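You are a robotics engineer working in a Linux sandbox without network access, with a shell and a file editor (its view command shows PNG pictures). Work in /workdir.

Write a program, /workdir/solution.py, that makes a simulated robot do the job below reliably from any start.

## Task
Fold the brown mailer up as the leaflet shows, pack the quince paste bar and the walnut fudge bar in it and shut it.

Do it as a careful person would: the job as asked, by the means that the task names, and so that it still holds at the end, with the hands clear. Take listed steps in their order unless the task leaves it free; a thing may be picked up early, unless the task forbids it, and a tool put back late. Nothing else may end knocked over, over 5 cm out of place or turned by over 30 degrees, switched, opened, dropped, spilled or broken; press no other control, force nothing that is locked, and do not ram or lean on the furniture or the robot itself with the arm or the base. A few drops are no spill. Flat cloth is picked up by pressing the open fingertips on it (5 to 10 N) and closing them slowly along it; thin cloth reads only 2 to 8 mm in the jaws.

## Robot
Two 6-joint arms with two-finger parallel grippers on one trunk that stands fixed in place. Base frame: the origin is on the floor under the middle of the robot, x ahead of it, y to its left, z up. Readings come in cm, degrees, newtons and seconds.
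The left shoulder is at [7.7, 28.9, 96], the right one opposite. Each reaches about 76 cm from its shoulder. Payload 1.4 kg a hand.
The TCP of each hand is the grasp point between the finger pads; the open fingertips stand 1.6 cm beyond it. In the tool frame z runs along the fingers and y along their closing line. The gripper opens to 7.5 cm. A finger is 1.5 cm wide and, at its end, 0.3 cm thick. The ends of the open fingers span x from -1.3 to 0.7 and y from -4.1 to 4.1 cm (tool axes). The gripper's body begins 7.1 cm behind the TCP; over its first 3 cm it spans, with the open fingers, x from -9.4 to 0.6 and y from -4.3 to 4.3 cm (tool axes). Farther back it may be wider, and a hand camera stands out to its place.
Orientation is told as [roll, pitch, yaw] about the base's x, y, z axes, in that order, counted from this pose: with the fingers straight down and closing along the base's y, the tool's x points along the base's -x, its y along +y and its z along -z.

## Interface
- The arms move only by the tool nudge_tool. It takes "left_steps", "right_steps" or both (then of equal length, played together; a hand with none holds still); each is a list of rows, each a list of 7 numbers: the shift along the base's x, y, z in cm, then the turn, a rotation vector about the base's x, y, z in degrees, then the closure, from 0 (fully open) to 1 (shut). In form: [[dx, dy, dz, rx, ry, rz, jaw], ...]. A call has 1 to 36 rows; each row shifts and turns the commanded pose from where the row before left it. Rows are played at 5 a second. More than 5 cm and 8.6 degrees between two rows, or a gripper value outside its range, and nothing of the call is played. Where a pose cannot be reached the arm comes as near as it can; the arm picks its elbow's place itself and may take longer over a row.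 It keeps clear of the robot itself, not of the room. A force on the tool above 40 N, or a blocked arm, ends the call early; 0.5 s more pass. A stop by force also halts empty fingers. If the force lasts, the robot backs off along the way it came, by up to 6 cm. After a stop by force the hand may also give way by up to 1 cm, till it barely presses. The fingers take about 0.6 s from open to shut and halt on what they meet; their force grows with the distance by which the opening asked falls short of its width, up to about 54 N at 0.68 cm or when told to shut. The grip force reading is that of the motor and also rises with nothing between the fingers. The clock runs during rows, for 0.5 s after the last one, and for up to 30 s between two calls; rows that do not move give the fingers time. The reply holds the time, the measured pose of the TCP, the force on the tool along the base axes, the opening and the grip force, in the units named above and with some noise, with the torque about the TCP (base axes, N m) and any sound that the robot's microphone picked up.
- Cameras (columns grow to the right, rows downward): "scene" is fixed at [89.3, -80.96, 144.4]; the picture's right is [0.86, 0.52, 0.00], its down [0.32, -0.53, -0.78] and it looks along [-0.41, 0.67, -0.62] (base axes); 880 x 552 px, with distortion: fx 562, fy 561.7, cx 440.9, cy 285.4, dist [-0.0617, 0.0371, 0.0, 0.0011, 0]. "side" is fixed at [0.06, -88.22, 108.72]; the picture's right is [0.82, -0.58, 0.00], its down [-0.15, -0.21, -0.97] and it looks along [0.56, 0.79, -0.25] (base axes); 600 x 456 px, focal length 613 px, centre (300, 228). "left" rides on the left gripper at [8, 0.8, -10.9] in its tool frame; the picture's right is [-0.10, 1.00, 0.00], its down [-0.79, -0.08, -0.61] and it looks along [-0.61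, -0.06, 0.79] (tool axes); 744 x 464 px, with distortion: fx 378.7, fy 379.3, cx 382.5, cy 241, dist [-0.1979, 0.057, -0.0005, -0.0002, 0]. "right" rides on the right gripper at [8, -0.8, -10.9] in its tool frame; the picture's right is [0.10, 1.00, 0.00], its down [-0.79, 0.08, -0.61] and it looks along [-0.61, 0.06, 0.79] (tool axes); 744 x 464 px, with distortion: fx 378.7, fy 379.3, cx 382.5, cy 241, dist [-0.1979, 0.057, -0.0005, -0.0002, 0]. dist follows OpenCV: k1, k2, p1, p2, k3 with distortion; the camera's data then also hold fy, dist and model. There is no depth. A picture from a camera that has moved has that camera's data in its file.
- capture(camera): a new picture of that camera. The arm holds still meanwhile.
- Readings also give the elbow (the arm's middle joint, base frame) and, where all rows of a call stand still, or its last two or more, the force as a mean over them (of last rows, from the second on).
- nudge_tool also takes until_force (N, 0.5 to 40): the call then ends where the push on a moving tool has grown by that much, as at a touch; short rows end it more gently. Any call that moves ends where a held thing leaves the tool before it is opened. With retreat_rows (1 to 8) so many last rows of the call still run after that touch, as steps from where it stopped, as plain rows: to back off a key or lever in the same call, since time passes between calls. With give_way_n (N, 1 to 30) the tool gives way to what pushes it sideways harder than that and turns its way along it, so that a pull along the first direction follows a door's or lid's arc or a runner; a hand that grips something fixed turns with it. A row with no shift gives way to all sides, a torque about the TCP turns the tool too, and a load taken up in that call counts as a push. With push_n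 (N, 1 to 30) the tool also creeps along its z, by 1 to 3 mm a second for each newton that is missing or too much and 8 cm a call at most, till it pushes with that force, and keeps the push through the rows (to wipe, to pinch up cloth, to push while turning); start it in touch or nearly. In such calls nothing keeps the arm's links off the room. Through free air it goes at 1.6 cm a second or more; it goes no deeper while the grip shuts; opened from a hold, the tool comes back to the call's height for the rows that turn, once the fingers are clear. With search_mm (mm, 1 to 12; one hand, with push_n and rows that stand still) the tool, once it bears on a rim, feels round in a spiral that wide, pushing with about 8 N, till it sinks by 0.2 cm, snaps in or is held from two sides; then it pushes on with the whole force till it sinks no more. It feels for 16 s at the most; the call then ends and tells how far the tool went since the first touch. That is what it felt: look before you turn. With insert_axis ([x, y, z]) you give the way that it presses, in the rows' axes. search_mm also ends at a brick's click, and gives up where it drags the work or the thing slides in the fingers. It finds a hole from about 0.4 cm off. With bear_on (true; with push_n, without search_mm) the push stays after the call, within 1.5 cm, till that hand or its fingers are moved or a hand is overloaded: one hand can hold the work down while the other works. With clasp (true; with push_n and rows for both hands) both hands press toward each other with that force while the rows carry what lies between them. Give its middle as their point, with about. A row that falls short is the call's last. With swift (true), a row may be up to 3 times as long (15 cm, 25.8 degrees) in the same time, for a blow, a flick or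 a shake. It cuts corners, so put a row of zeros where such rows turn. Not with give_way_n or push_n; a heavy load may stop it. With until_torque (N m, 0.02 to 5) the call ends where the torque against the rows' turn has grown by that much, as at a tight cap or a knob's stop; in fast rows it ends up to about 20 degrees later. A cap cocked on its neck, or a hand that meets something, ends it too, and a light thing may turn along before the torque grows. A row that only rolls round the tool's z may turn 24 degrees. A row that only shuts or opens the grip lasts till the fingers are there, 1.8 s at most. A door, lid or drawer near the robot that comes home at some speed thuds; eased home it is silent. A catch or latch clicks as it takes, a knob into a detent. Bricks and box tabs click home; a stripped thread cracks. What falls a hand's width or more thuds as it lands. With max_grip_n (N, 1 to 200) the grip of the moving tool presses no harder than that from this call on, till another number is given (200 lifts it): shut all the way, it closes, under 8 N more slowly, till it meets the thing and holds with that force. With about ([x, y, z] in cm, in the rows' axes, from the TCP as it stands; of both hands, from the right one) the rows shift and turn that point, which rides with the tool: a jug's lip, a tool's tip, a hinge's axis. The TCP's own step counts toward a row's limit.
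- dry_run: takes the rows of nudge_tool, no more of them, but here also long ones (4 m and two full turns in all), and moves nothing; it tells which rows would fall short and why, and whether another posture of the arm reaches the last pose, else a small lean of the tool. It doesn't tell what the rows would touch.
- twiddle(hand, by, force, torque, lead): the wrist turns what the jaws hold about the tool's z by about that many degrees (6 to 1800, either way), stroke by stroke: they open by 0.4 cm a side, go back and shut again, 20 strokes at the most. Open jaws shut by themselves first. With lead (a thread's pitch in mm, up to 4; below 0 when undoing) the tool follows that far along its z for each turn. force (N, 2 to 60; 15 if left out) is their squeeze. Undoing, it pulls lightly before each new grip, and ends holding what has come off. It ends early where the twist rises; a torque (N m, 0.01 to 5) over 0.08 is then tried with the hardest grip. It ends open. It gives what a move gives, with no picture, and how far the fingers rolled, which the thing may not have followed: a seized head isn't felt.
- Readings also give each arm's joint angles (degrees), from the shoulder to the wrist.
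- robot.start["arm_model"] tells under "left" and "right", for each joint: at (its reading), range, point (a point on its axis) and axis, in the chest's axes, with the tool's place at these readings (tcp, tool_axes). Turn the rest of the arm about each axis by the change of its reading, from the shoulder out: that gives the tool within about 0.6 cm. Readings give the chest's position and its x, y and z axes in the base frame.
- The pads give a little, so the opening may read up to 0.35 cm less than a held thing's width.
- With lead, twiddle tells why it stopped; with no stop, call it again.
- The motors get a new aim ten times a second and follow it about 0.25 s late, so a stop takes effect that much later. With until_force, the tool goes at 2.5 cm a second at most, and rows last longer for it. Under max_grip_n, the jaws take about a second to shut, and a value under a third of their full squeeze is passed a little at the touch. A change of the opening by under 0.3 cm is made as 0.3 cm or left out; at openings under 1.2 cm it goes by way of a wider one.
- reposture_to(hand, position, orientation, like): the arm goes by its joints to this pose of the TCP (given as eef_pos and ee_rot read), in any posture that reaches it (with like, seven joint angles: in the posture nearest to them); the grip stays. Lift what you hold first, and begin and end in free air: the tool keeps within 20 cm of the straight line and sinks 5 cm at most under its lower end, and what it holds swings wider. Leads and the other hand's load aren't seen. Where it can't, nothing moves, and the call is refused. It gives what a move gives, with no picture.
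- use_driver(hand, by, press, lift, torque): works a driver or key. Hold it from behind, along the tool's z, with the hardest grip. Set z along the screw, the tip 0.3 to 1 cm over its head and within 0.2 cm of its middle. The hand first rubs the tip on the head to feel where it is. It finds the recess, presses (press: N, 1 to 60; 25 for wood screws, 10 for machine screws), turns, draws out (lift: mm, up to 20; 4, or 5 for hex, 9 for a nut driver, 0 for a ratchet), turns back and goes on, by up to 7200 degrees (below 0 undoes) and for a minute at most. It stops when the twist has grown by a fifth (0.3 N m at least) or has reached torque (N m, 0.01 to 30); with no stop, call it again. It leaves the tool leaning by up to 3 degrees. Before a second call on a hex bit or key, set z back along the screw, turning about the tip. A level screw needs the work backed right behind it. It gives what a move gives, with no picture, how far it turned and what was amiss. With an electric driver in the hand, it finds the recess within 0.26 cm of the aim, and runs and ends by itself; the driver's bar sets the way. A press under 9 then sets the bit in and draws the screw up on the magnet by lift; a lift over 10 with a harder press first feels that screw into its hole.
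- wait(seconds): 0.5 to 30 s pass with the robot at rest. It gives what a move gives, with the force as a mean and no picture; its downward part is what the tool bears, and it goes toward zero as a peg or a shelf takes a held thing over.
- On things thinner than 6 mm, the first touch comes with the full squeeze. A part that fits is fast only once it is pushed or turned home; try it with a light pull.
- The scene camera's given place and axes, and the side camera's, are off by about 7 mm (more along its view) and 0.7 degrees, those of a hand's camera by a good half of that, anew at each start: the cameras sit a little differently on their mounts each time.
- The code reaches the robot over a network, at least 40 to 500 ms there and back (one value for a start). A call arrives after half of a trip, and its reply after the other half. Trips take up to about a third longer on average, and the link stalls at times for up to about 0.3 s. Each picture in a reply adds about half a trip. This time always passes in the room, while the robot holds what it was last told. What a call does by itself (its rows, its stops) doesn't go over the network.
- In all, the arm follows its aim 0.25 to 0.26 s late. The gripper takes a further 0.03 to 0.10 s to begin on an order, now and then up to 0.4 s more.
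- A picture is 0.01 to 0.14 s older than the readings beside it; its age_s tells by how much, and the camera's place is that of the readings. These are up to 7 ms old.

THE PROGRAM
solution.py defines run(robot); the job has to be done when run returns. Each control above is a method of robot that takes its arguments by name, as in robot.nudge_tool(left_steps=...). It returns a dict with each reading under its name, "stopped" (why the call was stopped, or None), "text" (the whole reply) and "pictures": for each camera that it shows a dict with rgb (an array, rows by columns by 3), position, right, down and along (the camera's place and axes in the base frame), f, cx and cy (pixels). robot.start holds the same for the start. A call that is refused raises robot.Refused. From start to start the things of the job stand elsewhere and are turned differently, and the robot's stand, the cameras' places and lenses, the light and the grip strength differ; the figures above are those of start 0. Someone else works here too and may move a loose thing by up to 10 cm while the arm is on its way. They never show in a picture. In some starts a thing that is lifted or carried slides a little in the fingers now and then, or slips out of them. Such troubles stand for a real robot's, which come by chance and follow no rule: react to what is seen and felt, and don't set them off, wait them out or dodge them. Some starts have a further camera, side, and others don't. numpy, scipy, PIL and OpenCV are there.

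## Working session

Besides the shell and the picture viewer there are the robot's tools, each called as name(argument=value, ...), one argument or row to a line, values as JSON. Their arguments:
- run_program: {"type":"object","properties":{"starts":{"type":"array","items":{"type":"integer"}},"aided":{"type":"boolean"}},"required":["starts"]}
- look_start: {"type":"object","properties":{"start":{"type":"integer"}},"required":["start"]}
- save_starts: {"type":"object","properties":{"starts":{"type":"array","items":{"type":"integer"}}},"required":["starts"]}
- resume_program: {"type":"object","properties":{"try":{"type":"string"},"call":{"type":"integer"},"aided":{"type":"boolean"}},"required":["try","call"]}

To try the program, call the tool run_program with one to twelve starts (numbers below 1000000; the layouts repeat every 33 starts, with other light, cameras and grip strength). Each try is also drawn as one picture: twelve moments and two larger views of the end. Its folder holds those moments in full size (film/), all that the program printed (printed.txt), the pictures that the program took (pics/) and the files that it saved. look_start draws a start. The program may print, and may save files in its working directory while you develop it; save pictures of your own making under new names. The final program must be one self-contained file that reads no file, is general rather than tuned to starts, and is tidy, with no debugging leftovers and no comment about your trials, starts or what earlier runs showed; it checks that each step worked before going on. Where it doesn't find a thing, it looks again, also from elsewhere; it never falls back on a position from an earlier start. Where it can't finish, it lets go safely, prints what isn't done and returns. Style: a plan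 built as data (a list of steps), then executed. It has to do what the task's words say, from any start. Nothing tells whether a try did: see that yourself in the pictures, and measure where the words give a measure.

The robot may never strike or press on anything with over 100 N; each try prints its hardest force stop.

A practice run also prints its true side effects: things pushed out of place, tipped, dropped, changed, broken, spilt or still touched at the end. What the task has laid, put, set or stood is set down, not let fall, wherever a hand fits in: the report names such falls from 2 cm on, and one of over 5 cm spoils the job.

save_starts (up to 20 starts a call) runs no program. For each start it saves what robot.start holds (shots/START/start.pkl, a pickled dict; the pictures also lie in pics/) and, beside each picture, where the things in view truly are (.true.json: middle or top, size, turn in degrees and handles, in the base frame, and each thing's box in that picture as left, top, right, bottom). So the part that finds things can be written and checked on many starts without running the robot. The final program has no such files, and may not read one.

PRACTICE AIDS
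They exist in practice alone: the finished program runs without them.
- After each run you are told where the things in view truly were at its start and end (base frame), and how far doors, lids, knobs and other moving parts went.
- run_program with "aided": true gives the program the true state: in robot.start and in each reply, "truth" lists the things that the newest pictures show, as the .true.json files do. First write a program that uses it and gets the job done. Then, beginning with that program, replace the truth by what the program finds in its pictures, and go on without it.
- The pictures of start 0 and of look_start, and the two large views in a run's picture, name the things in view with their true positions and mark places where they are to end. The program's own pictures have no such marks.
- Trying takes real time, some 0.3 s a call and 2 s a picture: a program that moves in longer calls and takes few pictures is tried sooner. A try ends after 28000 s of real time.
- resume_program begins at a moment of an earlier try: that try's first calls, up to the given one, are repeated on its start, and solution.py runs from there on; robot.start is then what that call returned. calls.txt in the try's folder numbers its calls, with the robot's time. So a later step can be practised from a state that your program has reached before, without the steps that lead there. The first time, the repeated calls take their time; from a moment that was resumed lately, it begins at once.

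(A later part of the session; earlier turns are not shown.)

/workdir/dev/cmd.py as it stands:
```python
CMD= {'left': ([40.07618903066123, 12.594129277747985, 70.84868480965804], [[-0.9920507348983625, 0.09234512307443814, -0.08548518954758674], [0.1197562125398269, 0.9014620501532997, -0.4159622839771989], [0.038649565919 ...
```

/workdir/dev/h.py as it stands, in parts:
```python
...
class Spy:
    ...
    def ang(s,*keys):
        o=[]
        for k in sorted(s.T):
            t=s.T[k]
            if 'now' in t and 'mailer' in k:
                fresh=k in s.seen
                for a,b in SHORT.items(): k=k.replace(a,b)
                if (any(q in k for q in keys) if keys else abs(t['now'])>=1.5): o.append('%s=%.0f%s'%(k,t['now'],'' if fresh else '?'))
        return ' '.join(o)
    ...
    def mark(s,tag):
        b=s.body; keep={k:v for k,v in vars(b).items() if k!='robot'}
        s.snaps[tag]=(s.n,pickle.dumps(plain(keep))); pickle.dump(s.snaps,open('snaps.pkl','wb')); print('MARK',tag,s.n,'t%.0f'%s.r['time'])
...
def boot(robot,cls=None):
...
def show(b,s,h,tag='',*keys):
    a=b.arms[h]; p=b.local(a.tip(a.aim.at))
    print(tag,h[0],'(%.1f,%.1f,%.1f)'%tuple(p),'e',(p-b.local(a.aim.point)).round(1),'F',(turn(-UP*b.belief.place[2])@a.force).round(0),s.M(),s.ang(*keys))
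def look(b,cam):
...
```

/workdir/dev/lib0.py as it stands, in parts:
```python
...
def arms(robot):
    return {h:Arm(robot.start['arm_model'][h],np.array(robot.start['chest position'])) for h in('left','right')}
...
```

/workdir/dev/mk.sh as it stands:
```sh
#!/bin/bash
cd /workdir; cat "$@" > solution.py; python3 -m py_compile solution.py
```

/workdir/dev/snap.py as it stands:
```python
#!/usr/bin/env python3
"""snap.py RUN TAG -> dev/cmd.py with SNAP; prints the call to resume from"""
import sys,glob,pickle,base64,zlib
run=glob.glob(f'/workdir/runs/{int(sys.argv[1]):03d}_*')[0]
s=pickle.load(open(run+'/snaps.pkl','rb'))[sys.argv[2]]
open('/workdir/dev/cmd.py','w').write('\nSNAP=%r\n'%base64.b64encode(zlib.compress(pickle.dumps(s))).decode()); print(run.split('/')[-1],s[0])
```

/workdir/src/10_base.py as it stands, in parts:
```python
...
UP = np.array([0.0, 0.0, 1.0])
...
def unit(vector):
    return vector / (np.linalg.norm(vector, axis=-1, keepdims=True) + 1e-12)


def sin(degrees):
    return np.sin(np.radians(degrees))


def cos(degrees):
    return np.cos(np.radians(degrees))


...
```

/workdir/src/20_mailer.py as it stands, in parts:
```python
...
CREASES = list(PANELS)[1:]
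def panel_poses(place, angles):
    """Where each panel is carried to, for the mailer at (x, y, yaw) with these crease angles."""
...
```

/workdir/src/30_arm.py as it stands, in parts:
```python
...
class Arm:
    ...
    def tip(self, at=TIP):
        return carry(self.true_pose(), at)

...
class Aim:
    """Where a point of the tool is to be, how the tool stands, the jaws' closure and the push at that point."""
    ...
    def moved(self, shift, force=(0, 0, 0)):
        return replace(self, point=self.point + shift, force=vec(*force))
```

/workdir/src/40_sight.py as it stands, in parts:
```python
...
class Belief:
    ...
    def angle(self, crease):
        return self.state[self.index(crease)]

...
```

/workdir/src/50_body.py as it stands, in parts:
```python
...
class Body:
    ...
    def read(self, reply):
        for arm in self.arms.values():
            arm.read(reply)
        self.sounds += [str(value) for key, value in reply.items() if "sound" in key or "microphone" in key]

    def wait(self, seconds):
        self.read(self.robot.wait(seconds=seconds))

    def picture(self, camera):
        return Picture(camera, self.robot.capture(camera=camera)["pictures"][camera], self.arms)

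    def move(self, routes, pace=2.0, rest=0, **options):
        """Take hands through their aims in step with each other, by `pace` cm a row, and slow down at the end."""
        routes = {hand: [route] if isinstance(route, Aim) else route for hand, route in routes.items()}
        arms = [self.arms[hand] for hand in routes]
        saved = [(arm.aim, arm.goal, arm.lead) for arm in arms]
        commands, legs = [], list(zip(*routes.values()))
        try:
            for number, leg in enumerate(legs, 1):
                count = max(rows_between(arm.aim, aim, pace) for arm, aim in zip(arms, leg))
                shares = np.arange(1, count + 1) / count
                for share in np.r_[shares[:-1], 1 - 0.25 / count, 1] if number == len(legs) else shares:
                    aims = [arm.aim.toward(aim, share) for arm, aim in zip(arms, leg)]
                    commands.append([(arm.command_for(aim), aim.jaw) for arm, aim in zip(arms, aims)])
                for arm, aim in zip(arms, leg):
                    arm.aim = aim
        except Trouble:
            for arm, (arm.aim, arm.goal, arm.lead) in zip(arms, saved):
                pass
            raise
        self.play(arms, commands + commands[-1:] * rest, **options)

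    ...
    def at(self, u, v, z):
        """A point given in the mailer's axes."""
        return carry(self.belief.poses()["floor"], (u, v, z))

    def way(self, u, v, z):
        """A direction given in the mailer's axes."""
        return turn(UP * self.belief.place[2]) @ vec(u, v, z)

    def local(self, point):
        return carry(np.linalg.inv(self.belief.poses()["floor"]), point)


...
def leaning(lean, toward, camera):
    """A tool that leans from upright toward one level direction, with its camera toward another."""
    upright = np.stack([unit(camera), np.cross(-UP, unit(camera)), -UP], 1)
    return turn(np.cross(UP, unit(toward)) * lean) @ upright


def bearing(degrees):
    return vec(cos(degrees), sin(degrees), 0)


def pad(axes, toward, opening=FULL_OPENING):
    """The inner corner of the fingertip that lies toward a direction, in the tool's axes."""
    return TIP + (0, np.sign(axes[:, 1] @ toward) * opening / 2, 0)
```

View /workdir/start0/pics/000_scene.png

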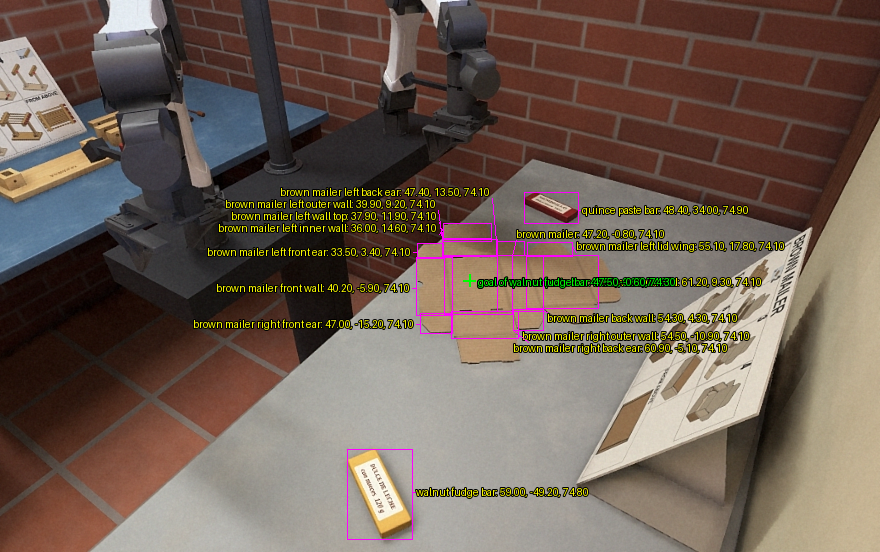

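View /workdir/view/leaf.png

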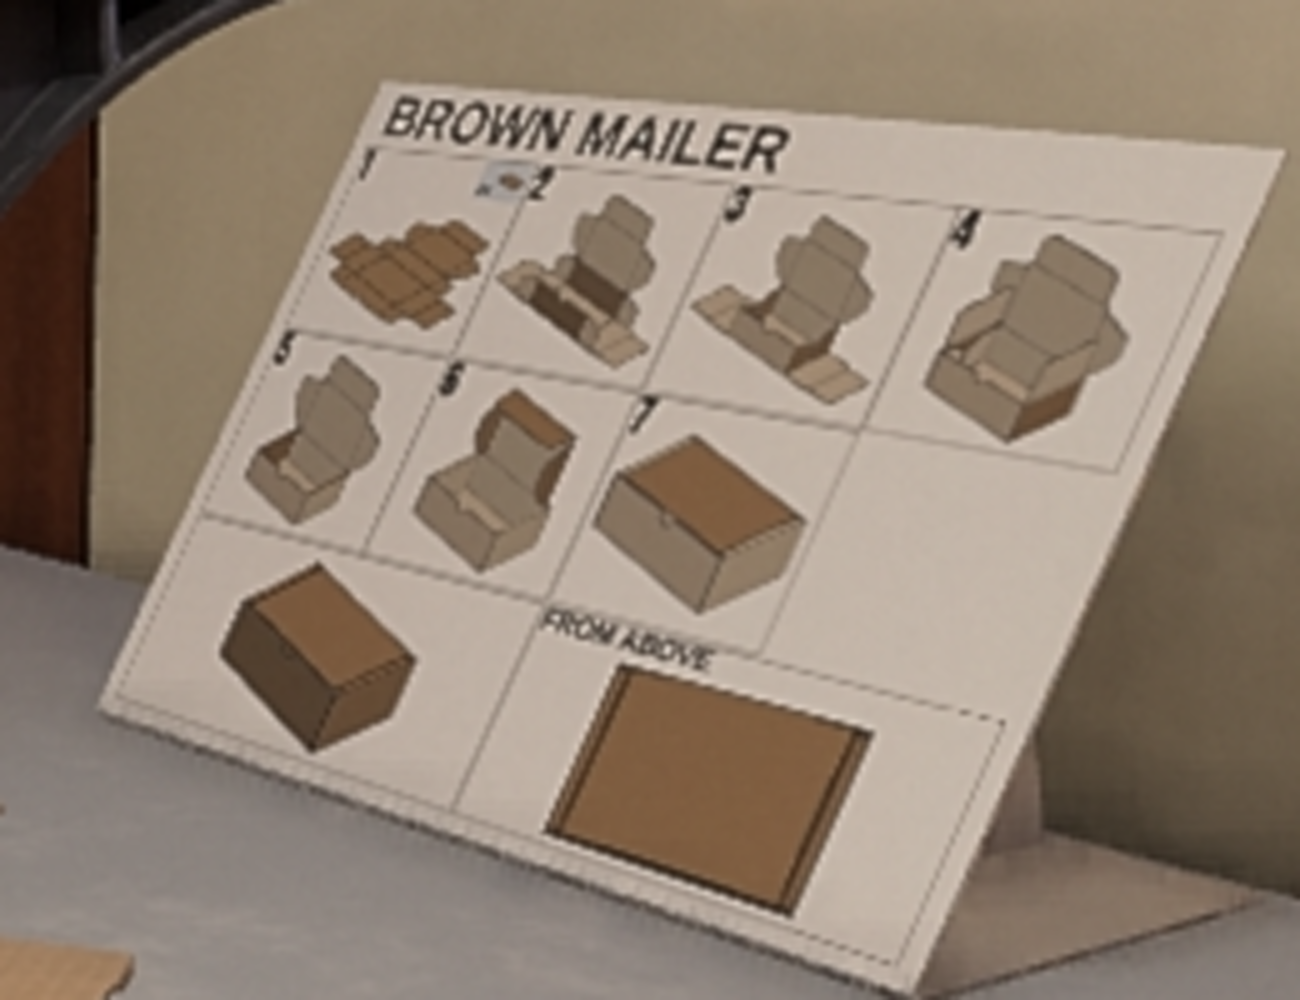

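View /workdir/view/tops.jpg

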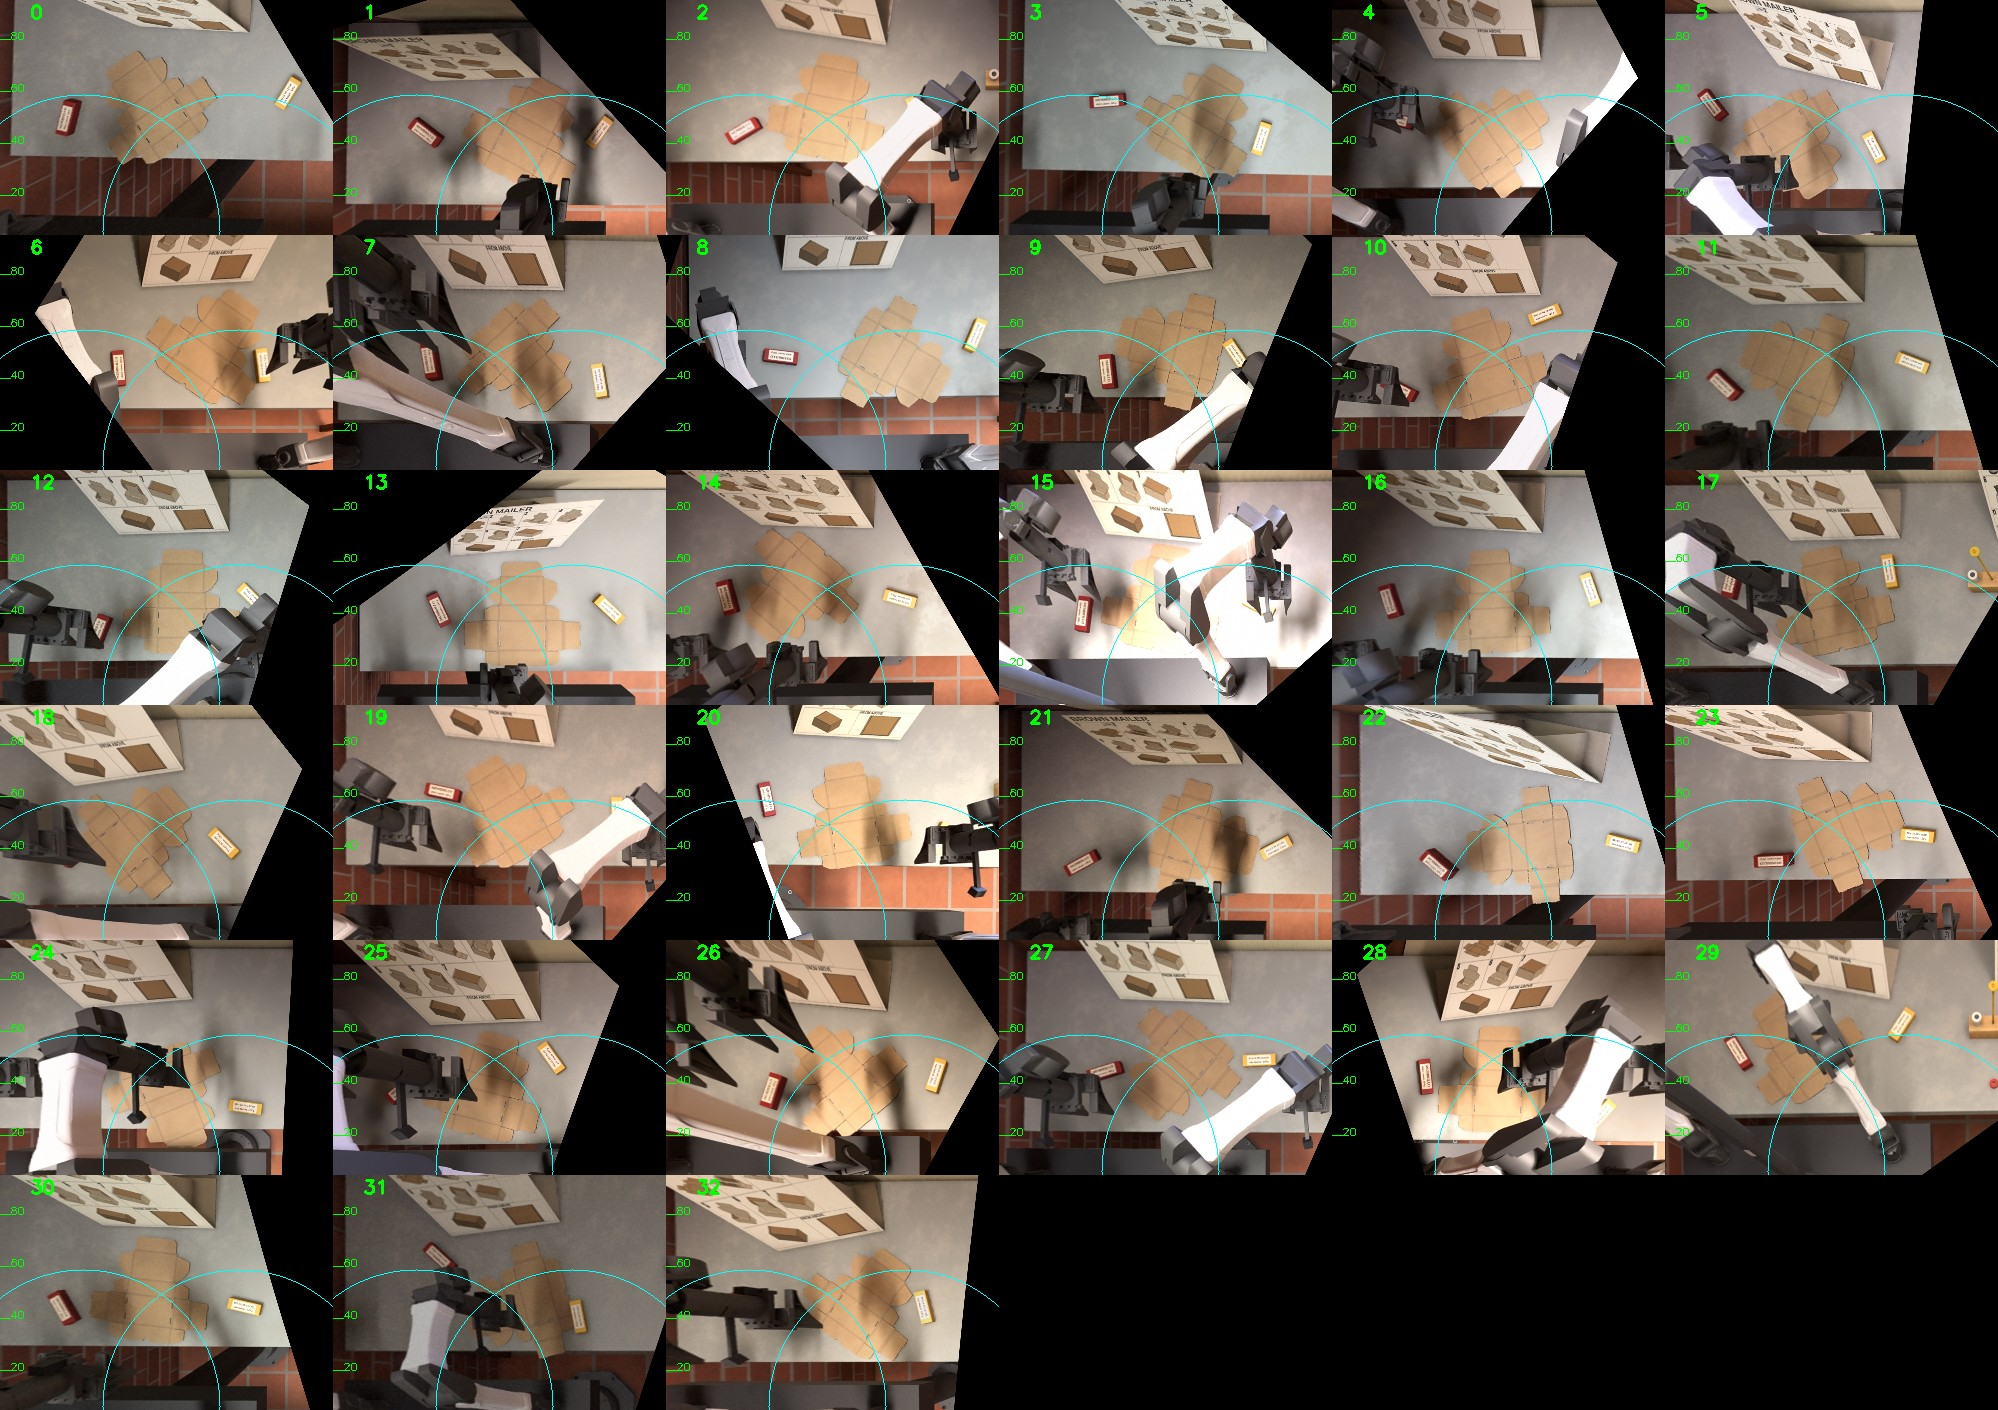

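```bash
cd /workdir && cat shots/22/pics/*scene*.true.json | python3 -c "
import json,sys
d=json.load(sys.stdin)
for t in (d if isinstance(d,list) else d.get('things',d)): print(t)
" | cut -c1-420; ls runs/024_start22 runs/024_start22/film; cat runs/024_start22/printed.txt
```

```text
{'name': 'brown mailer', 'centre': [42.1, -17.7, 74.1], 'size': [18.6, 11.3, 0.3], 'yaw': 6.0, 'tilt': 0, 'foot_top_z': [74.0, 74.3], 'box': [344, 296, 464, 350]}
{'name': 'quince paste bar', 'centre': [35.1, 20.1, 74.9], 'size': [13.0, 4.6, 1.9], 'yaw': -131.0, 'tilt': 0, 'foot_top_z': [74.0, 75.9], 'box': [403, 202, 461, 230]}
{'name': 'brown mailer inside', 'top': [42.0, -17.3, 74.3], 'size': [14.2, 8.6], 'yaw': 6.0}
{'name': 'walnut fudge bar', 'centre': [43.0, -50.0, 74.8], 'size': [12.5, 4.4, 1.7], 'yaw': -104.0, 'tilt': 0, 'foot_top_z': [74.0, 75.7], 'box': [286, 424, 372, 510]}
{'name': 'brown mailer left lid wing', 'centre': [30.0, -1.5, 74.1], 'handles': [[27.7, -0.6, 74.1]], 'moves': 'turns', 'axis': [-0.1, 1.0, 0.0], 'pivot': [32.2, -1.5, 74.1], 'now': 0.0, 'shut_open': [90.0, 0.0], 'box': [361, 252, 393, 279]}
{'name': 'brown mailer tuck flap', 'centre': [39.6, 7.6, 74.1], 'handles': [[39.4, 9.5, 74.1]], 'moves': 'turns', 'axis': [1.0, 0.1, 0.0], 'pivot': [39.9, 4.9, 74.1], 'now': -0.0, 'shut_open': [90.0, 0.0], 'box': [396, 239, 472, 258]}
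{'name': 'brown mailer left back ear', 'centre': [29.8, -10.3, 74.1], 'handles': [[27.9, -10.9, 74.1]], 'moves': 'turns', 'axis': [-0.1, 1.0, 0.0], 'pivot': [32.3, -9.8, 74.1], 'now': 0.0, 'shut_open': [90.0, 0.0], 'box': [341, 279, 375, 297]}
{'name': 'brown mailer lid', 'centre': [40.4, -0.5, 74.1], 'moves': 'turns', 'axis': [1.0, 0.1, 0.0], 'pivot': [40.9, -6.0, 74.1], 'now': -0.0, 'shut_open': [90.0, 0.0], 'box': [379, 250, 473, 289]}
{'name': 'brown mailer back wall', 'centre': [41.2, -9.0, 74.1], 'moves': 'turns', 'axis': [1.0, 0.1, 0.0], 'pivot': [41.5, -12.1, 74.1], 'now': -0.0, 'shut_open': [90.0, 0.0], 'box': [367, 279, 467, 308]}
{'name': 'brown mailer left outer wall', 'centre': [29.7, -18.9, 74.1], 'moves': 'turns', 'axis': [-0.1, 1.0, 0.0], 'pivot': [32.8, -18.6, 74.1], 'now': -0.0, 'shut_open': [90.0, 0.0], 'box': [310, 293, 365, 336]}
{'name': 'brown mailer left wall top', 'centre': [26.4, -19.2, 74.1], 'moves': 'turns', 'axis': [-0.1, 1.0, 0.0], 'pivot': [26.7, -19.2, 74.1], 'now': -0.0, 'shut_open': [90.0, 0.0], 'box': [308, 294, 333, 331]}
{'name': 'brown mailer left inner wall', 'centre': [23.1, -19.6, 74.1], 'handles': [[20.8, -19.8, 74.1]], 'moves': 'turns', 'axis': [-0.1, 1.0, 0.0], 'pivot': [26.0, -19.3, 74.1], 'now': -0.0, 'shut_open': [90.0, 0.0], 'box': [277, 291, 329, 330]}
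{'name': 'brown mailer right lid wing', 'centre': [50.8, 0.5, 74.1], 'handles': [[52.8, 1.9, 74.1]], 'moves': 'turns', 'axis': [0.1, -1.0, 0.0], 'pivot': [48.6, 0.1, 74.1], 'now': 0.0, 'shut_open': [90.0, 0.0], 'box': [463, 261, 496, 290]}
{'name': 'brown mailer right back ear', 'centre': [52.7, -8.1, 74.1], 'handles': [[54.6, -8.2, 74.1]], 'moves': 'turns', 'axis': [0.1, -1.0, 0.0], 'pivot': [50.2, -8.1, 74.1], 'now': 0.0, 'shut_open': [90.0, 0.0], 'box': [462, 291, 494, 311]}
{'name': 'brown mailer left front ear', 'centre': [31.5, -27.3, 74.1], 'handles': [[29.5, -27.2, 74.1]], 'moves': 'turns', 'axis': [-0.1, 1.0, 0.0], 'pivot': [34.0, -27.3, 74.1], 'now': -0.0, 'shut_open': [90.0, 0.0], 'box': [309, 333, 346, 359]}
{'name': 'brown mailer front wall', 'centre': [42.9, -26.3, 74.1], 'moves': 'turns', 'axis': [-1.0, -0.1, 0.0], 'pivot': [42.6, -23.3, 74.1], 'now': 0.0, 'shut_open': [90.0, 0.0], 'box': [334, 336, 451, 375]}
runs/024_start22:
calls.txt
film
film.png
pics
printed.txt
snaps.pkl
solution.py

runs/024_start22/film:
00_0s.png
01_3s.png
02_3s.png
03_10s.png
04_18s.png
05_25s.png
06_25s.png
07_30s.png
08_36s.png
09_43s.png
10_43s.png
11_43s.png
cal 320/347 147/147 157/159 171/173 136/141 141/143 165/163 178/187 176/198 210/240 169/174 [ 41.77 -17.64   5.97] M(42.1,-17.7,74.1 y6 t0)
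MARK cal 17 t21
above l (-0.1,2.0,1.0) e [-0.1 -0.   0.2] F [0. 0. 1.] M(42.1,-17.7,74.1 y6 t0) 
down l (-0.1,2.1,0.8) e [-0.1  0.1  0.5] F [ 2. -1.  8.] M(42.1,-17.7,74.1 y6 t0) 
drag l (0.6,6.6,0.7) e [ 0.  -0.4  0.4] F [ 1. -4.  4.] M(42.0,-14.2,74.1 y6 t0) 
above l (-0.0,2.0,0.9) e [-0.   0.   0.1] F [-2.  1.  2.] M(42.0,-14.1,74.2 y6 t0) 
down l (-0.2,2.2,0.4) e [-0.2  0.2  0.1] F [-1.  1. 14.] M(42.0,-14.1,74.1 y6 t0) 
drag l (-0.4,-2.9,0.7) e [0.2 0.1 0.4] F [ 3.  4. 12.] M(42.2,-18.6,74.1 y6 t0) 
Traceback (most recent call last):
  File "solution.py", line 699, in run
    b.move({'left':[a.moved(UP*3),a.moved(UP*.5)]}); show(b,s,'left','above'); b.move({'left':a.moved(0,-UP*F)},pace=.5); show(b,s,'left','down')
    ~~~~~~^^^^^^^^^^^^^^^^^^^^^^^^^^^^^^^^^^^^^^^^^
  File "solution.py", line 556, in move
    commands.append([(arm.command_for(aim), aim.jaw) for arm, aim in zip(arms, aims)])
                      ~~~~~~~~~~~~~~~^^^^^
  File "solution.py", line 244, in command_for
    raise Trouble(f"the {self.name} hand cannot reach {np.round(aim.point, 1)}")
<run_path>.Trouble: the left hand cannot reach [ 41.7 -16.8  77.4]
```

```bash
cd /workdir && python3 - <<'E'
import re
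p='src/50_body.py'; t=open(p).read()
t=t.replace('''        except Trouble:
            for arm, (arm.aim, arm.goal, arm.lead) in zip(arms, saved):
                pass
            raise
''','''        except Trouble:
            for arm, state in zip(arms, saved):
                arm.aim, arm.goal, arm.lead = state
            raise
''')
t=t.replace('''    def local(self, point):''','''    def panel(self, name, angles=()):
        """A panel's pose, with some creases at other angles than they are believed to be."""
        return panel_poses(self.belief.place, [dict(angles).get(c, self.belief.angle(c)) for c in CREASES])[name]

    def local(self, point):''')
open(p,'w').write(t)
E
cat > dev/e6.py <<'E'

def polar(b,g,u,h,r,th,n=0):
    """point for a wall that folds about u; g=+1 back, -1 front"""
    return b.at(u,g*(h+r*cos(th)+n*sin(th)),.15+r*sin(th)-n*cos(th))
def run(robot):
    s,b=boot(robot); u=-3; V=b.way(0,1,0); cam=bearing(180)
    H=Aim(b.at(u,2,.3),leaning(30,V,cam),1)
    R=leaning(30,-V,cam); P=Aim(b.at(u,-13.3,.15),R,0,at=pad(R,-V))
    b.move({'left':[H.moved(UP*8),H.moved(UP*.5)],'right':[P.moved(UP*8),P.moved(UP*1)]},pace=3)
    b.move({'left':H.moved(0,-UP*25-V*4),'right':P.moved(0,-UP*3)},pace=.5); show(b,s,'left','hold'); show(b,s,'right','down')
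    b.move({'right':P.moved(V*1.8,-UP*3+V*2)},pace=.5); show(b,s,'right','touch')
    b.move({'right':P.moved(V*1.6,-UP*1+V*7)},pace=.5); show(b,s,'right','press')
    for th in(10,20,30,40):
        rad=unit(polar(b,-1,u,5.65,0,th)-polar(b,-1,u,5.65,1,th)); tan=unit(polar(b,-1,u,5.65,1,th+1)-polar(b,-1,u,5.65,1,th-1))
        b.move({'right':replace(P,point=polar(b,-1,u,5.65,6.1,th),force=rad*7+tan*th*.05)},pace=.5); show(b,s,'right',th,'fwall')
    b.picture('scene'); b.wait(2); show(b,s,'right','held','fwall')
    t=b.arms['right'].tip(P.at)
    b.move({'right':[replace(P,point=t-V*.5),replace(P,point=t-V*3)]},pace=1); show(b,s,'right','off','fwall'); s.mark('lifted')
    Q=Aim(b.at(u,-14,.45),leaning(55,-V,cam),1)
    b.move({'right':[Q.moved(UP*2),Q]},pace=1); show(b,s,'right','low','fwall')
    b.move({'right':Q.moved(V*3.2)},pace=.5); show(b,s,'right','under','fwall')
    for th in(30,50,70,90,110,130,145):
        tan=unit(polar(b,-1,u,5.65,1,th+1)-polar(b,-1,u,5.65,1,th-1))
        b.move({'right':replace(Q,point=polar(b,-1,u,5.65,4.7,th,.4),force=tan*th*.06)},pace=.7); show(b,s,'right',th,'fwall')
    b.picture('scene')
    b.move({'right':replace(Q,point=polar(b,-1,u,5.65,4.7,140,.4),force=-UP*20+V*6)},pace=.7); show(b,s,'right','hold','fwall'); show(b,s,'left','hold')
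    t=b.arms['left'].tip(); b.move({'left':[replace(H,point=t),replace(H,point=t+UP*3+V*3)]}); show(b,s,'right','alone','fwall'); b.picture('scene'); s.mark('front')
E
python3 dev/snap.py 24 cal && dev/mk.sh src/*.py dev/h.py dev/cmd.py dev/e6.py
```

```text
024_start22 17
```

resume_program(
  try="024_start22",
  call=17,
  aided=true,
)

```text
start 22: the program ran to its end; ended at 62 s after 24 calls; force stops 0; side effects: sweets box is still touched; sweets box front is still touched; picture: runs/025_start22/film.png
truly, at the start (base frame, cm): brown mailer middle [42.1, -17.7, 74.1], turned 6.0 degrees; quince paste bar middle [35.1, 20.1, 74.9], turned -131.0 degrees; brown mailer inside top [42.0, -17.3, 74.3], turned 6.0 degrees; walnut fudge bar middle [43.0, -50.0, 74.8], turned -104.0 degrees; brown mailer left lid wing middle [30.0, -1.5, 74.1], turned to 0.0 degrees (shut 90.0, open 0.0); brown mailer tuck flap middle [39.6, 7.6, 74.1], turned to -0.0 degrees (shut 90.0, open 0.0); brown mailer left back ear middle [29.8, -10.3, 74.1], turned to 0.0 degrees (shut 90.0, open 0.0); brown mailer lid middle [40.4, -0.5, 74.1], turned to -0.0 degrees (shut 90.0, open 0.0); brown mailer back wall middle [41.2, -9.0, 74.1], turned to -0.0 degrees (shut 90.0, open 0.0); brown mailer left outer wall middle [29.7, -18.9, 74.1], turned to -0.0 degrees (shut 90.0, open 0.0); brown mailer left wall top middle [26.4, -19.2, 74.1], turned to -0.0 degrees (shut 90.0, open 0.0); brown mailer left inner wall middle [23.1, -19.6, 74.1], turned to -0.0 degrees (shut 90.0, open 0.0); brown mailer right lid wing middle [50.8, 0.5, 74.1], turned to 0.0 degrees (shut 90.0, open 0.0); brown mailer right back ear middle [52.7, -8.1, 74.1], turned to 0.0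 degrees (shut 90.0, open 0.0); brown mailer left front ear middle [31.5, -27.3, 74.1], turned to -0.0 degrees (shut 90.0, open 0.0); brown mailer front wall middle [42.9, -26.3, 74.1], turned to 0.0 degrees (shut 90.0, open 0.0)
truly, at the end (base frame, cm): brown mailer middle [42.1, -17.7, 74.1], turned 6.0 degrees; quince paste bar middle [35.1, 20.1, 74.9], turned -131.0 degrees; brown mailer inside top [42.0, -17.3, 74.3], turned 6.0 degrees; walnut fudge bar middle [43.0, -50.0, 74.8], turned -104.0 degrees; brown mailer front wall middle [42.9, -26.1, 75.4], turned to 23.4 degrees (shut 90.0, open 0.0); brown mailer back wall middle [41.2, -9.0, 74.2], turned to 0.0 degrees (shut 90.0, open 0.0); brown mailer left back ear middle [29.8, -10.3, 74.2], turned to 0.0 degrees (shut 90.0, open 0.0); brown mailer left front ear middle [31.5, -27.1, 75.3], turned to 0.0 degrees (shut 90.0, open 0.0); brown mailer left outer wall middle [29.7, -18.9, 74.2], turned to 0.0 degrees (shut 90.0, open 0.0); brown mailer lid middle [40.4, -0.5, 74.2], turned to -0.0 degrees (shut 90.0, open 0.0); brown mailer left wall top middle [26.4, -19.3, 74.2], turned to -0.0 degrees (shut 90.0, open 0.0); brown mailer left lid wing middle [30.0, -1.5, 74.2], turned to 0.0 degrees (shut 90.0, open 0.0); brown mailer right front ear middle [54.3, -24.8, 75.3], turned to 0.0 degrees (shut 90.0, open 0.0); brown mailer right back ear middle [52.7, -8.0, 74.2], turned to 0.0 degrees (shut 90.0, open 0.0); brown mailer right outer wall middle [54.4, -16.5, 74.2], turned to 0.0 degrees (shut 90.0, open 0.0); brown mailer left inner wall middle [23.1, -19.6, 74.2], turned to -0.0 degrees (shut 90.0, open 0.0)
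truly, parts that move: brown mailer left lid wing turns from 90 (shut) to 0 (open) degrees: 0 at the start, 0 to 0 on the way, 0 at the end; brown mailer tuck flap turns from 90 (shut) to 0 (open) degrees: -0 at the start, -0 to -0 on the way, -0 at the end; brown mailer left back ear turns from 90 (shut) to 0 (open) degrees: 0 at the start, 0 to 0 on the way, 0 at the end; brown mailer lid turns from 90 (shut) to 0 (open) degrees: -0 at the start, -0 to -0 on the way, -0 at the end; brown mailer back wall turns from 90 (shut) to 0 (open) degrees: -0 at the start, -0 to -0 on the way, 0 at the end; brown mailer left outer wall turns from 90 (shut) to 0 (open) degrees: -0 at the start, -0 to 0.1 on the way, 0 at the end; brown mailer left wall top turns from 90 (shut) to 0 (open) degrees: -0 at the start, -0 to -0 on the way, -0 at the end; brown mailer left inner wall turns from 90 (shut) to 0 (open) degrees: -0 at the start, -0 to -0 on the way, -0 at the end
hold l (-3.6,2.4,-0.1) e [-0.6  0.4 -0.4] F [ 2.  3. 27.] M(42.1,-17.7,74.1 y6 t0) 
down r (-3.0,-13.4,0.4) e [-0.  -0.1  0.3] F [-2. -0.  6.] M(42.1,-17.7,74.1 y6 t0) 
touch r (-2.8,-12.5,0.5) e [ 0.2 -1.   0.3] F [-1. -4.  4.] M(42.1,-17.7,74.1 y6 t0) 
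press r (-2.9,-11.3,0.7) e [0.1 0.4 0.5] F [-1. -4.  1.] M(42.1,-17.7,74.1 y6 t0) 
10 r (-2.9,-11.2,1.0) e [ 0.1  0.4 -0.2] F [ 1. -6. -2.] M(42.1,-17.7,74.1 y6 t0) fwall=2
20 r (-2.9,-11.1,1.6) e [ 0.1  0.3 -0.6] F [ 1. -6. -2.] M(42.1,-17.7,74.1 y6 t0) fwall=8
30 r (-3.5,-7.8,3.6) e [-0.5  3.1  0.4] F [ 4. -1. -1.] M(42.1,-17.7,74.1 y6 t0) fwall=0
40 r (-3.6,-7.4,4.2) e [-0.6  2.9  0.1] F [ 1. -1. -0.] M(42.1,-17.7,74.1 y6 t0) fwall=0
held r (-3.6,-7.4,4.2) e [-0.6  2.9  0.1] F [ 2. -0. -1.] M(42.1,-17.7,74.1 y6 t0) fwall=0
off r (-3.6,-10.4,4.2) e [0. 0. 0.] F [-2.  1.  0.] M(42.1,-17.7,74.1 y6 t0) fwall=0
MARK lifted 28 t42
low r (-2.9,-14.2,0.7) e [ 0.1 -0.2  0.3] F [-2.  1.  2.] M(42.1,-17.7,74.1 y6 t0) fwall=0
under r (-2.8,-11.5,0.7) e [ 0.2 -0.7  0.3] F [ 2. -4.  0.] M(42.1,-17.7,74.1 y6 t0) fwall=-0
30 r (-2.8,-11.3,1.5) e [ 0.2 -1.4 -0.6] F [  1. -10.  -2.] M(42.1,-17.7,74.1 y6 t0) fwall=7
50 r (-2.8,-11.0,2.5) e [ 0.2 -2.  -1. ] F [  0. -11.  -4.] M(42.1,-17.7,74.1 y6 t0) fwall=16
70 r (-2.8,-9.9,4.3) e [ 0.2 -2.3 -0.1] F [  0. -14.   4.] M(42.1,-17.7,74.1 y6 t0) fwall=36
90 r (-3.0,-4.3,6.4) e [0.  1.7 1.5] F [ 0. -1.  1.] M(42.1,-17.7,74.1 y6 t0) fwall=36
110 r (-3.2,-2.9,5.1) e [-0.2  1.5  0.4] F [-0. -0. -0.] M(42.1,-17.7,74.1 y6 t0) fwall=36
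130 r (-3.2,-1.8,3.6) e [-0.2  1.1 -0.4] F [ 1. -0.  1.] M(42.1,-17.7,74.1 y6 t0) fwall=36
145 r (-3.2,-2.1,1.7) e [-0.2 -0.  -1.4] F [-1. -2.  4.] M(42.1,-17.7,74.1 y6 t0) fwall=29
hold r (-3.3,-2.8,0.6) e [-0.3 -0.5 -2.9] F [-1. -1. 12.] M(42.1,-17.7,74.1 y6 t0) fwall=23
hold l (-3.6,2.4,-0.2) e [-0.6  0.4 -0.5] F [-2.  4. 27.] M(42.1,-17.7,74.1 y6 t0) fwall=23
alone r (-3.3,-2.8,0.6) e [-0.3 -0.5 -2.9] F [-0. -1. 11.] M(42.1,-17.7,74.1 y6 t0) fwall=23
MARK front 41 t62
```

```bash
cd /workdir && cat > dev/e6.py <<'E'

def polar(b,g,u,h,r,th,n=0):
    """point for a wall that folds about u; g=+1 back, -1 front"""
    return b.at(u,g*(h+r*cos(th)+n*sin(th)),.15+r*sin(th)-n*cos(th))
def run(robot):
    s,b=boot(robot); u=-3; V=b.way(0,1,0); cam=bearing(180)
    H=Aim(b.at(u,2,.3),leaning(30,V,cam),1)
    R=leaning(12,-V,cam); P=Aim(b.at(u,-12.8,.15),R,0,at=pad(R,-V))
    b.move({'left':[H.moved(UP*8),H.moved(UP*.5)],'right':[P.moved(UP*8),P.moved(UP*1)]},pace=3)
    b.move({'left':H.moved(0,-UP*25-V*4),'right':P.moved(0,-UP*2)},pace=.5); show(b,s,'left','hold'); show(b,s,'right','down')
    b.move({'right':P.moved(V*1.0,-UP*2+V*5)},pace=.5); show(b,s,'right','touch')
    b.move({'right':P.moved(V*1.0,-UP*2+V*10)},pace=.5); show(b,s,'right','press')
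    for th in(5,10,15,20,25,30,35):
        rad=unit(polar(b,-1,u,5.65,0,th)-polar(b,-1,u,5.65,1,th)); tan=unit(polar(b,-1,u,5.65,1,th+1)-polar(b,-1,u,5.65,1,th-1))
        b.move({'right':replace(P,point=polar(b,-1,u,5.65,6.1,th),force=rad*10+tan*th*.05)},pace=.5); show(b,s,'right',th,'fwall')
    b.picture('scene'); b.wait(2); show(b,s,'right','held','fwall')
    t=b.arms['right'].tip(P.at)
    b.move({'right':[replace(P,point=t-V*.5),replace(P,point=t-V*3)]},pace=1); show(b,s,'right','off','fwall'); s.mark('lifted')
    Q=Aim(b.at(u,-14,.45),leaning(55,-V,cam),1)
    b.move({'right':[Q.moved(UP*2),Q]},pace=1); show(b,s,'right','low','fwall')
    b.move({'right':Q.moved(V*3.2)},pace=.5); show(b,s,'right','under','fwall')
    for th in(30,50,70,90,110,130,145):
        tan=unit(polar(b,-1,u,5.65,1,th+1)-polar(b,-1,u,5.65,1,th-1))
        b.move({'right':replace(Q,point=polar(b,-1,u,5.65,4.2,th,.4),force=tan*th*.06)},pace=.7); show(b,s,'right',th,'fwall')
    b.picture('scene')
    b.move({'right':replace(Q,point=polar(b,-1,u,5.65,4.2,140,.4),force=-UP*20+V*6)},pace=.7); show(b,s,'right','hold','fwall'); show(b,s,'left','hold')
    t=b.arms['left'].tip(); b.move({'left':[replace(H,point=t),replace(H,point=t+UP*3+V*3)]}); show(b,s,'right','alone','fwall'); b.picture('scene'); s.mark('front')
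E
dev/mk.sh src/*.py dev/h.py dev/cmd.py dev/e6.py
```

```text
(no output)
```

resume_program(
  try="024_start22",
  call=17,
  aided=true,
)

```text
start 22: the program ran to its end; ended at 65 s after 27 calls; force stops 0; side effects: sweets box is still touched; picture: runs/026_start22/film.png
truly, at the start (base frame, cm): brown mailer middle [42.1, -17.7, 74.1], turned 6.0 degrees; quince paste bar middle [35.1, 20.1, 74.9], turned -131.0 degrees; brown mailer inside top [42.0, -17.3, 74.3], turned 6.0 degrees; walnut fudge bar middle [43.0, -50.0, 74.8], turned -104.0 degrees; brown mailer left lid wing middle [30.0, -1.5, 74.1], turned to 0.0 degrees (shut 90.0, open 0.0); brown mailer tuck flap middle [39.6, 7.6, 74.1], turned to -0.0 degrees (shut 90.0, open 0.0); brown mailer left back ear middle [29.8, -10.3, 74.1], turned to 0.0 degrees (shut 90.0, open 0.0); brown mailer lid middle [40.4, -0.5, 74.1], turned to -0.0 degrees (shut 90.0, open 0.0); brown mailer back wall middle [41.2, -9.0, 74.1], turned to -0.0 degrees (shut 90.0, open 0.0); brown mailer left outer wall middle [29.7, -18.9, 74.1], turned to -0.0 degrees (shut 90.0, open 0.0); brown mailer left wall top middle [26.4, -19.2, 74.1], turned to -0.0 degrees (shut 90.0, open 0.0); brown mailer left inner wall middle [23.1, -19.6, 74.1], turned to -0.0 degrees (shut 90.0, open 0.0); brown mailer right lid wing middle [50.8, 0.5, 74.1], turned to 0.0 degrees (shut 90.0, open 0.0); brown mailer right back ear middle [52.7, -8.1, 74.1], turned to 0.0 degrees (shut 90.0, open 0.0); brown mailer left front ear middle [31.5, -27.3, 74.1], turned to -0.0 degrees (shut 90.0, open 0.0); brown mailer front wall middle [42.9, -26.3, 74.1], turned to 0.0 degrees (shut 90.0, open 0.0)
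truly, at the end (base frame, cm): brown mailer middle [42.2, -17.4, 74.1], turned 6.0 degrees; quince paste bar middle [35.1, 20.1, 74.9], turned -131.0 degrees; brown mailer inside top [42.1, -17.0, 74.3], turned 6.0 degrees; walnut fudge bar middle [43.0, -50.0, 74.8], turned -104.0 degrees; brown mailer back wall middle [41.2, -8.8, 74.2], turned to 0.0 degrees (shut 90.0, open 0.0); brown mailer front wall middle [43.1, -26.1, 74.3], turned to 3.7 degrees (shut 90.0, open 0.0); brown mailer left back ear middle [29.8, -10.1, 74.2], turned to 0.1 degrees (shut 90.0, open 0.0); brown mailer left front ear middle [31.6, -27.2, 74.3], turned to -0.0 degrees (shut 90.0, open 0.0); brown mailer left outer wall middle [29.8, -18.8, 74.2], turned to 0.1 degrees (shut 90.0, open 0.0); brown mailer lid middle [40.3, -0.3, 74.2], turned to -0.0 degrees (shut 90.0, open 0.0); brown mailer left wall top middle [26.5, -19.1, 74.2], turned to 0.0 degrees (shut 90.0, open 0.0); brown mailer left lid wing middle [29.9, -1.3, 74.2], turned to -0.0 degrees (shut 90.0, open 0.0); brown mailer right back ear middle [52.7, -7.7, 74.2], turned to 0.1 degrees (shut 90.0, open 0.0); brown mailer right front ear middle [54.5, -24.7, 74.3], turned to -0.0 degrees (shut 90.0, open 0.0); brown mailer left inner wall middle [23.2, -19.5, 74.2], turned to 0.0 degrees (shut 90.0, open 0.0); brown mailer right outer wall middle [54.5, -16.1, 74.2], turned to 0.1 degrees (shut 90.0, open 0.0)
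truly, parts that move: brown mailer left lid wing turns from 90 (shut) to 0 (open) degrees: 0 at the start, 0 to 0 on the way, -0 at the end; brown mailer tuck flap turns from 90 (shut) to 0 (open) degrees: -0 at the start, -0 to -0 on the way, -0 at the end; brown mailer left back ear turns from 90 (shut) to 0 (open) degrees: 0 at the start, 0 to 0.1 on the way, 0.1 at the end; brown mailer lid turns from 90 (shut) to 0 (open) degrees: -0 at the start, -0 to -0 on the way, -0 at the end; brown mailer back wall turns from 90 (shut) to 0 (open) degrees: -0 at the start, -0 to -0 on the way, 0 at the end; brown mailer left outer wall turns from 90 (shut) to 0 (open) degrees: -0 at the start, -0 to 0.1 on the way, 0.1 at the end; brown mailer left wall top turns from 90 (shut) to 0 (open) degrees: -0 at the start, -0 to -0 on the way, 0 at the end; brown mailer left inner wall turns from 90 (shut) to 0 (open) degrees: -0 at the start, -0 to -0 on the way, 0 at the end
hold l (-3.5,2.4,-0.1) e [-0.5  0.4 -0.4] F [ 1.  1. 28.] M(42.1,-17.7,74.1 y6 t0) 
down r (-3.2,-12.9,0.3) e [-0.2 -0.1  0.2] F [-0.  0.  6.] M(42.1,-17.7,74.1 y6 t0) 
touch r (-3.1,-11.4,0.3) e [-0.1  0.4  0.2] F [-1. -5.  3.] M(42.1,-17.7,74.1 y6 t0) 
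press r (-3.1,-11.3,0.3) e [-0.1  0.5  0.2] F [  1. -11.   6.] M(42.1,-17.7,74.1 y6 t0) 
5 r (-3.2,-11.2,0.4) e [-0.2  0.5 -0.3] F [  2. -10.  -2.] M(42.1,-17.7,74.1 y6 t0) fwall=0
10 r (-3.2,-11.2,0.7) e [-0.2  0.5 -0.5] F [ -0. -10.  -2.] M(42.1,-17.7,74.1 y6 t0) fwall=3
15 r (-3.1,-11.2,1.2) e [-0.1  0.4 -0.5] F [  1. -10.  -2.] M(42.1,-17.7,74.1 y6 t0) fwall=7
20 r (-3.2,-11.2,1.4) e [-0.2  0.2 -0.8] F [  1. -11.  -2.] M(42.1,-17.7,74.1 y6 t0) fwall=9
25 r (-3.2,-11.1,1.8) e [-0.2  0.1 -1. ] F [ -0. -10.  -3.] M(42.1,-17.7,74.1 y6 t0) fwall=13
30 r (-3.7,-6.6,2.7) e [-0.7  4.3 -0.5] F [-1. -0. -1.] M(42.1,-17.7,74.1 y6 t0) fwall=0
35 r (-3.8,-6.2,3.1) e [-0.8  4.4 -0.5] F [ 1. -1. -1.] M(42.1,-17.7,74.1 y6 t0) fwall=0
held r (-3.8,-6.2,3.1) e [-0.8  4.4 -0.5] F [ 1.  1. -2.] M(42.1,-17.7,74.1 y6 t0) fwall=0
off r (-4.1,-9.2,3.1) e [-0.3  0.  -0. ] F [ 1.  0. -1.] M(42.1,-17.7,74.1 y6 t0) fwall=0
MARK lifted 31 t45
low r (-2.9,-14.3,0.7) e [ 0.1 -0.3  0.3] F [-2.  1.  3.] M(42.1,-17.7,74.1 y6 t0) fwall=0
under r (-2.8,-11.5,0.7) e [ 0.2 -0.7  0.3] F [ 1. -5.  1.] M(42.1,-17.7,74.1 y6 t0) fwall=0
30 r (-2.8,-11.3,1.2) e [ 0.2 -1.8 -0.7] F [-0. -9. -1.] M(42.1,-17.7,74.1 y6 t0) fwall=4
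50 r (-2.8,-11.0,2.2) e [ 0.2 -2.4 -1. ] F [  0. -11.  -1.] M(42.1,-17.7,74.1 y6 t0) fwall=13
70 r (-3.0,-6.0,4.9) e [0.  1.4 1. ] F [ 2. -1. -2.] M(42.2,-17.4,74.1 y6 t0) fwall=4
90 r (-3.5,-4.5,5.0) e [-0.5  1.6  0.6] F [ 2. -1. -2.] M(42.2,-17.4,74.1 y6 t0) fwall=4
110 r (-3.5,-3.1,4.2) e [-0.5  1.5 -0.1] F [ 1. -2.  0.] M(42.2,-17.4,74.1 y6 t0) fwall=4
130 r (-3.4,-2.2,2.9) e [-0.4  1.1 -0.7] F [ 1. -1.  0.] M(42.2,-17.4,74.1 y6 t0) fwall=4
145 r (-3.6,-2.0,1.0) e [-0.6  0.5 -1.9] F [-4.  2.  1.] M(42.2,-17.4,74.1 y6 t0) fwall=4
hold r (-3.5,-2.4,0.6) e [-0.5  0.3 -2.6] F [-0.  1.  9.] M(42.2,-17.4,74.1 y6 t0) fwall=4
hold l (-3.4,2.6,-0.2) e [-0.4  0.6 -0.5] F [ 0.  4. 27.] M(42.2,-17.4,74.1 y6 t0) fwall=4
alone r (-3.5,-2.5,0.6) e [-0.5  0.2 -2.6] F [ 0.  0. 11.] M(42.2,-17.4,74.1 y6 t0) fwall=4
MARK front 44 t65
```

```bash
cd /workdir && sed -i 's/-UP\*25-V\*4/-UP*28-V*7/; s/-UP\*2+V\*10/-UP*2+V*16/; s/force=rad\*10+tan\*th\*.05/force=rad*16+tan*(2+th*.06)/' dev/e6.py && sed -i "s/'(%.1f,%.1f,%.1f)'%tuple(p)/'(%.1f,%.1f,%.2f)'%tuple(p)/; s/'%s=%.0f%s'/'%s=%.1f%s'/" dev/h.py && sed -i 's/force=tan\*th\*.06/force=tan*(2+th*.09)/' dev/e6.py && dev/mk.sh src/*.py dev/h.py dev/cmd.py dev/e6.py
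```

```text
(no output)
```

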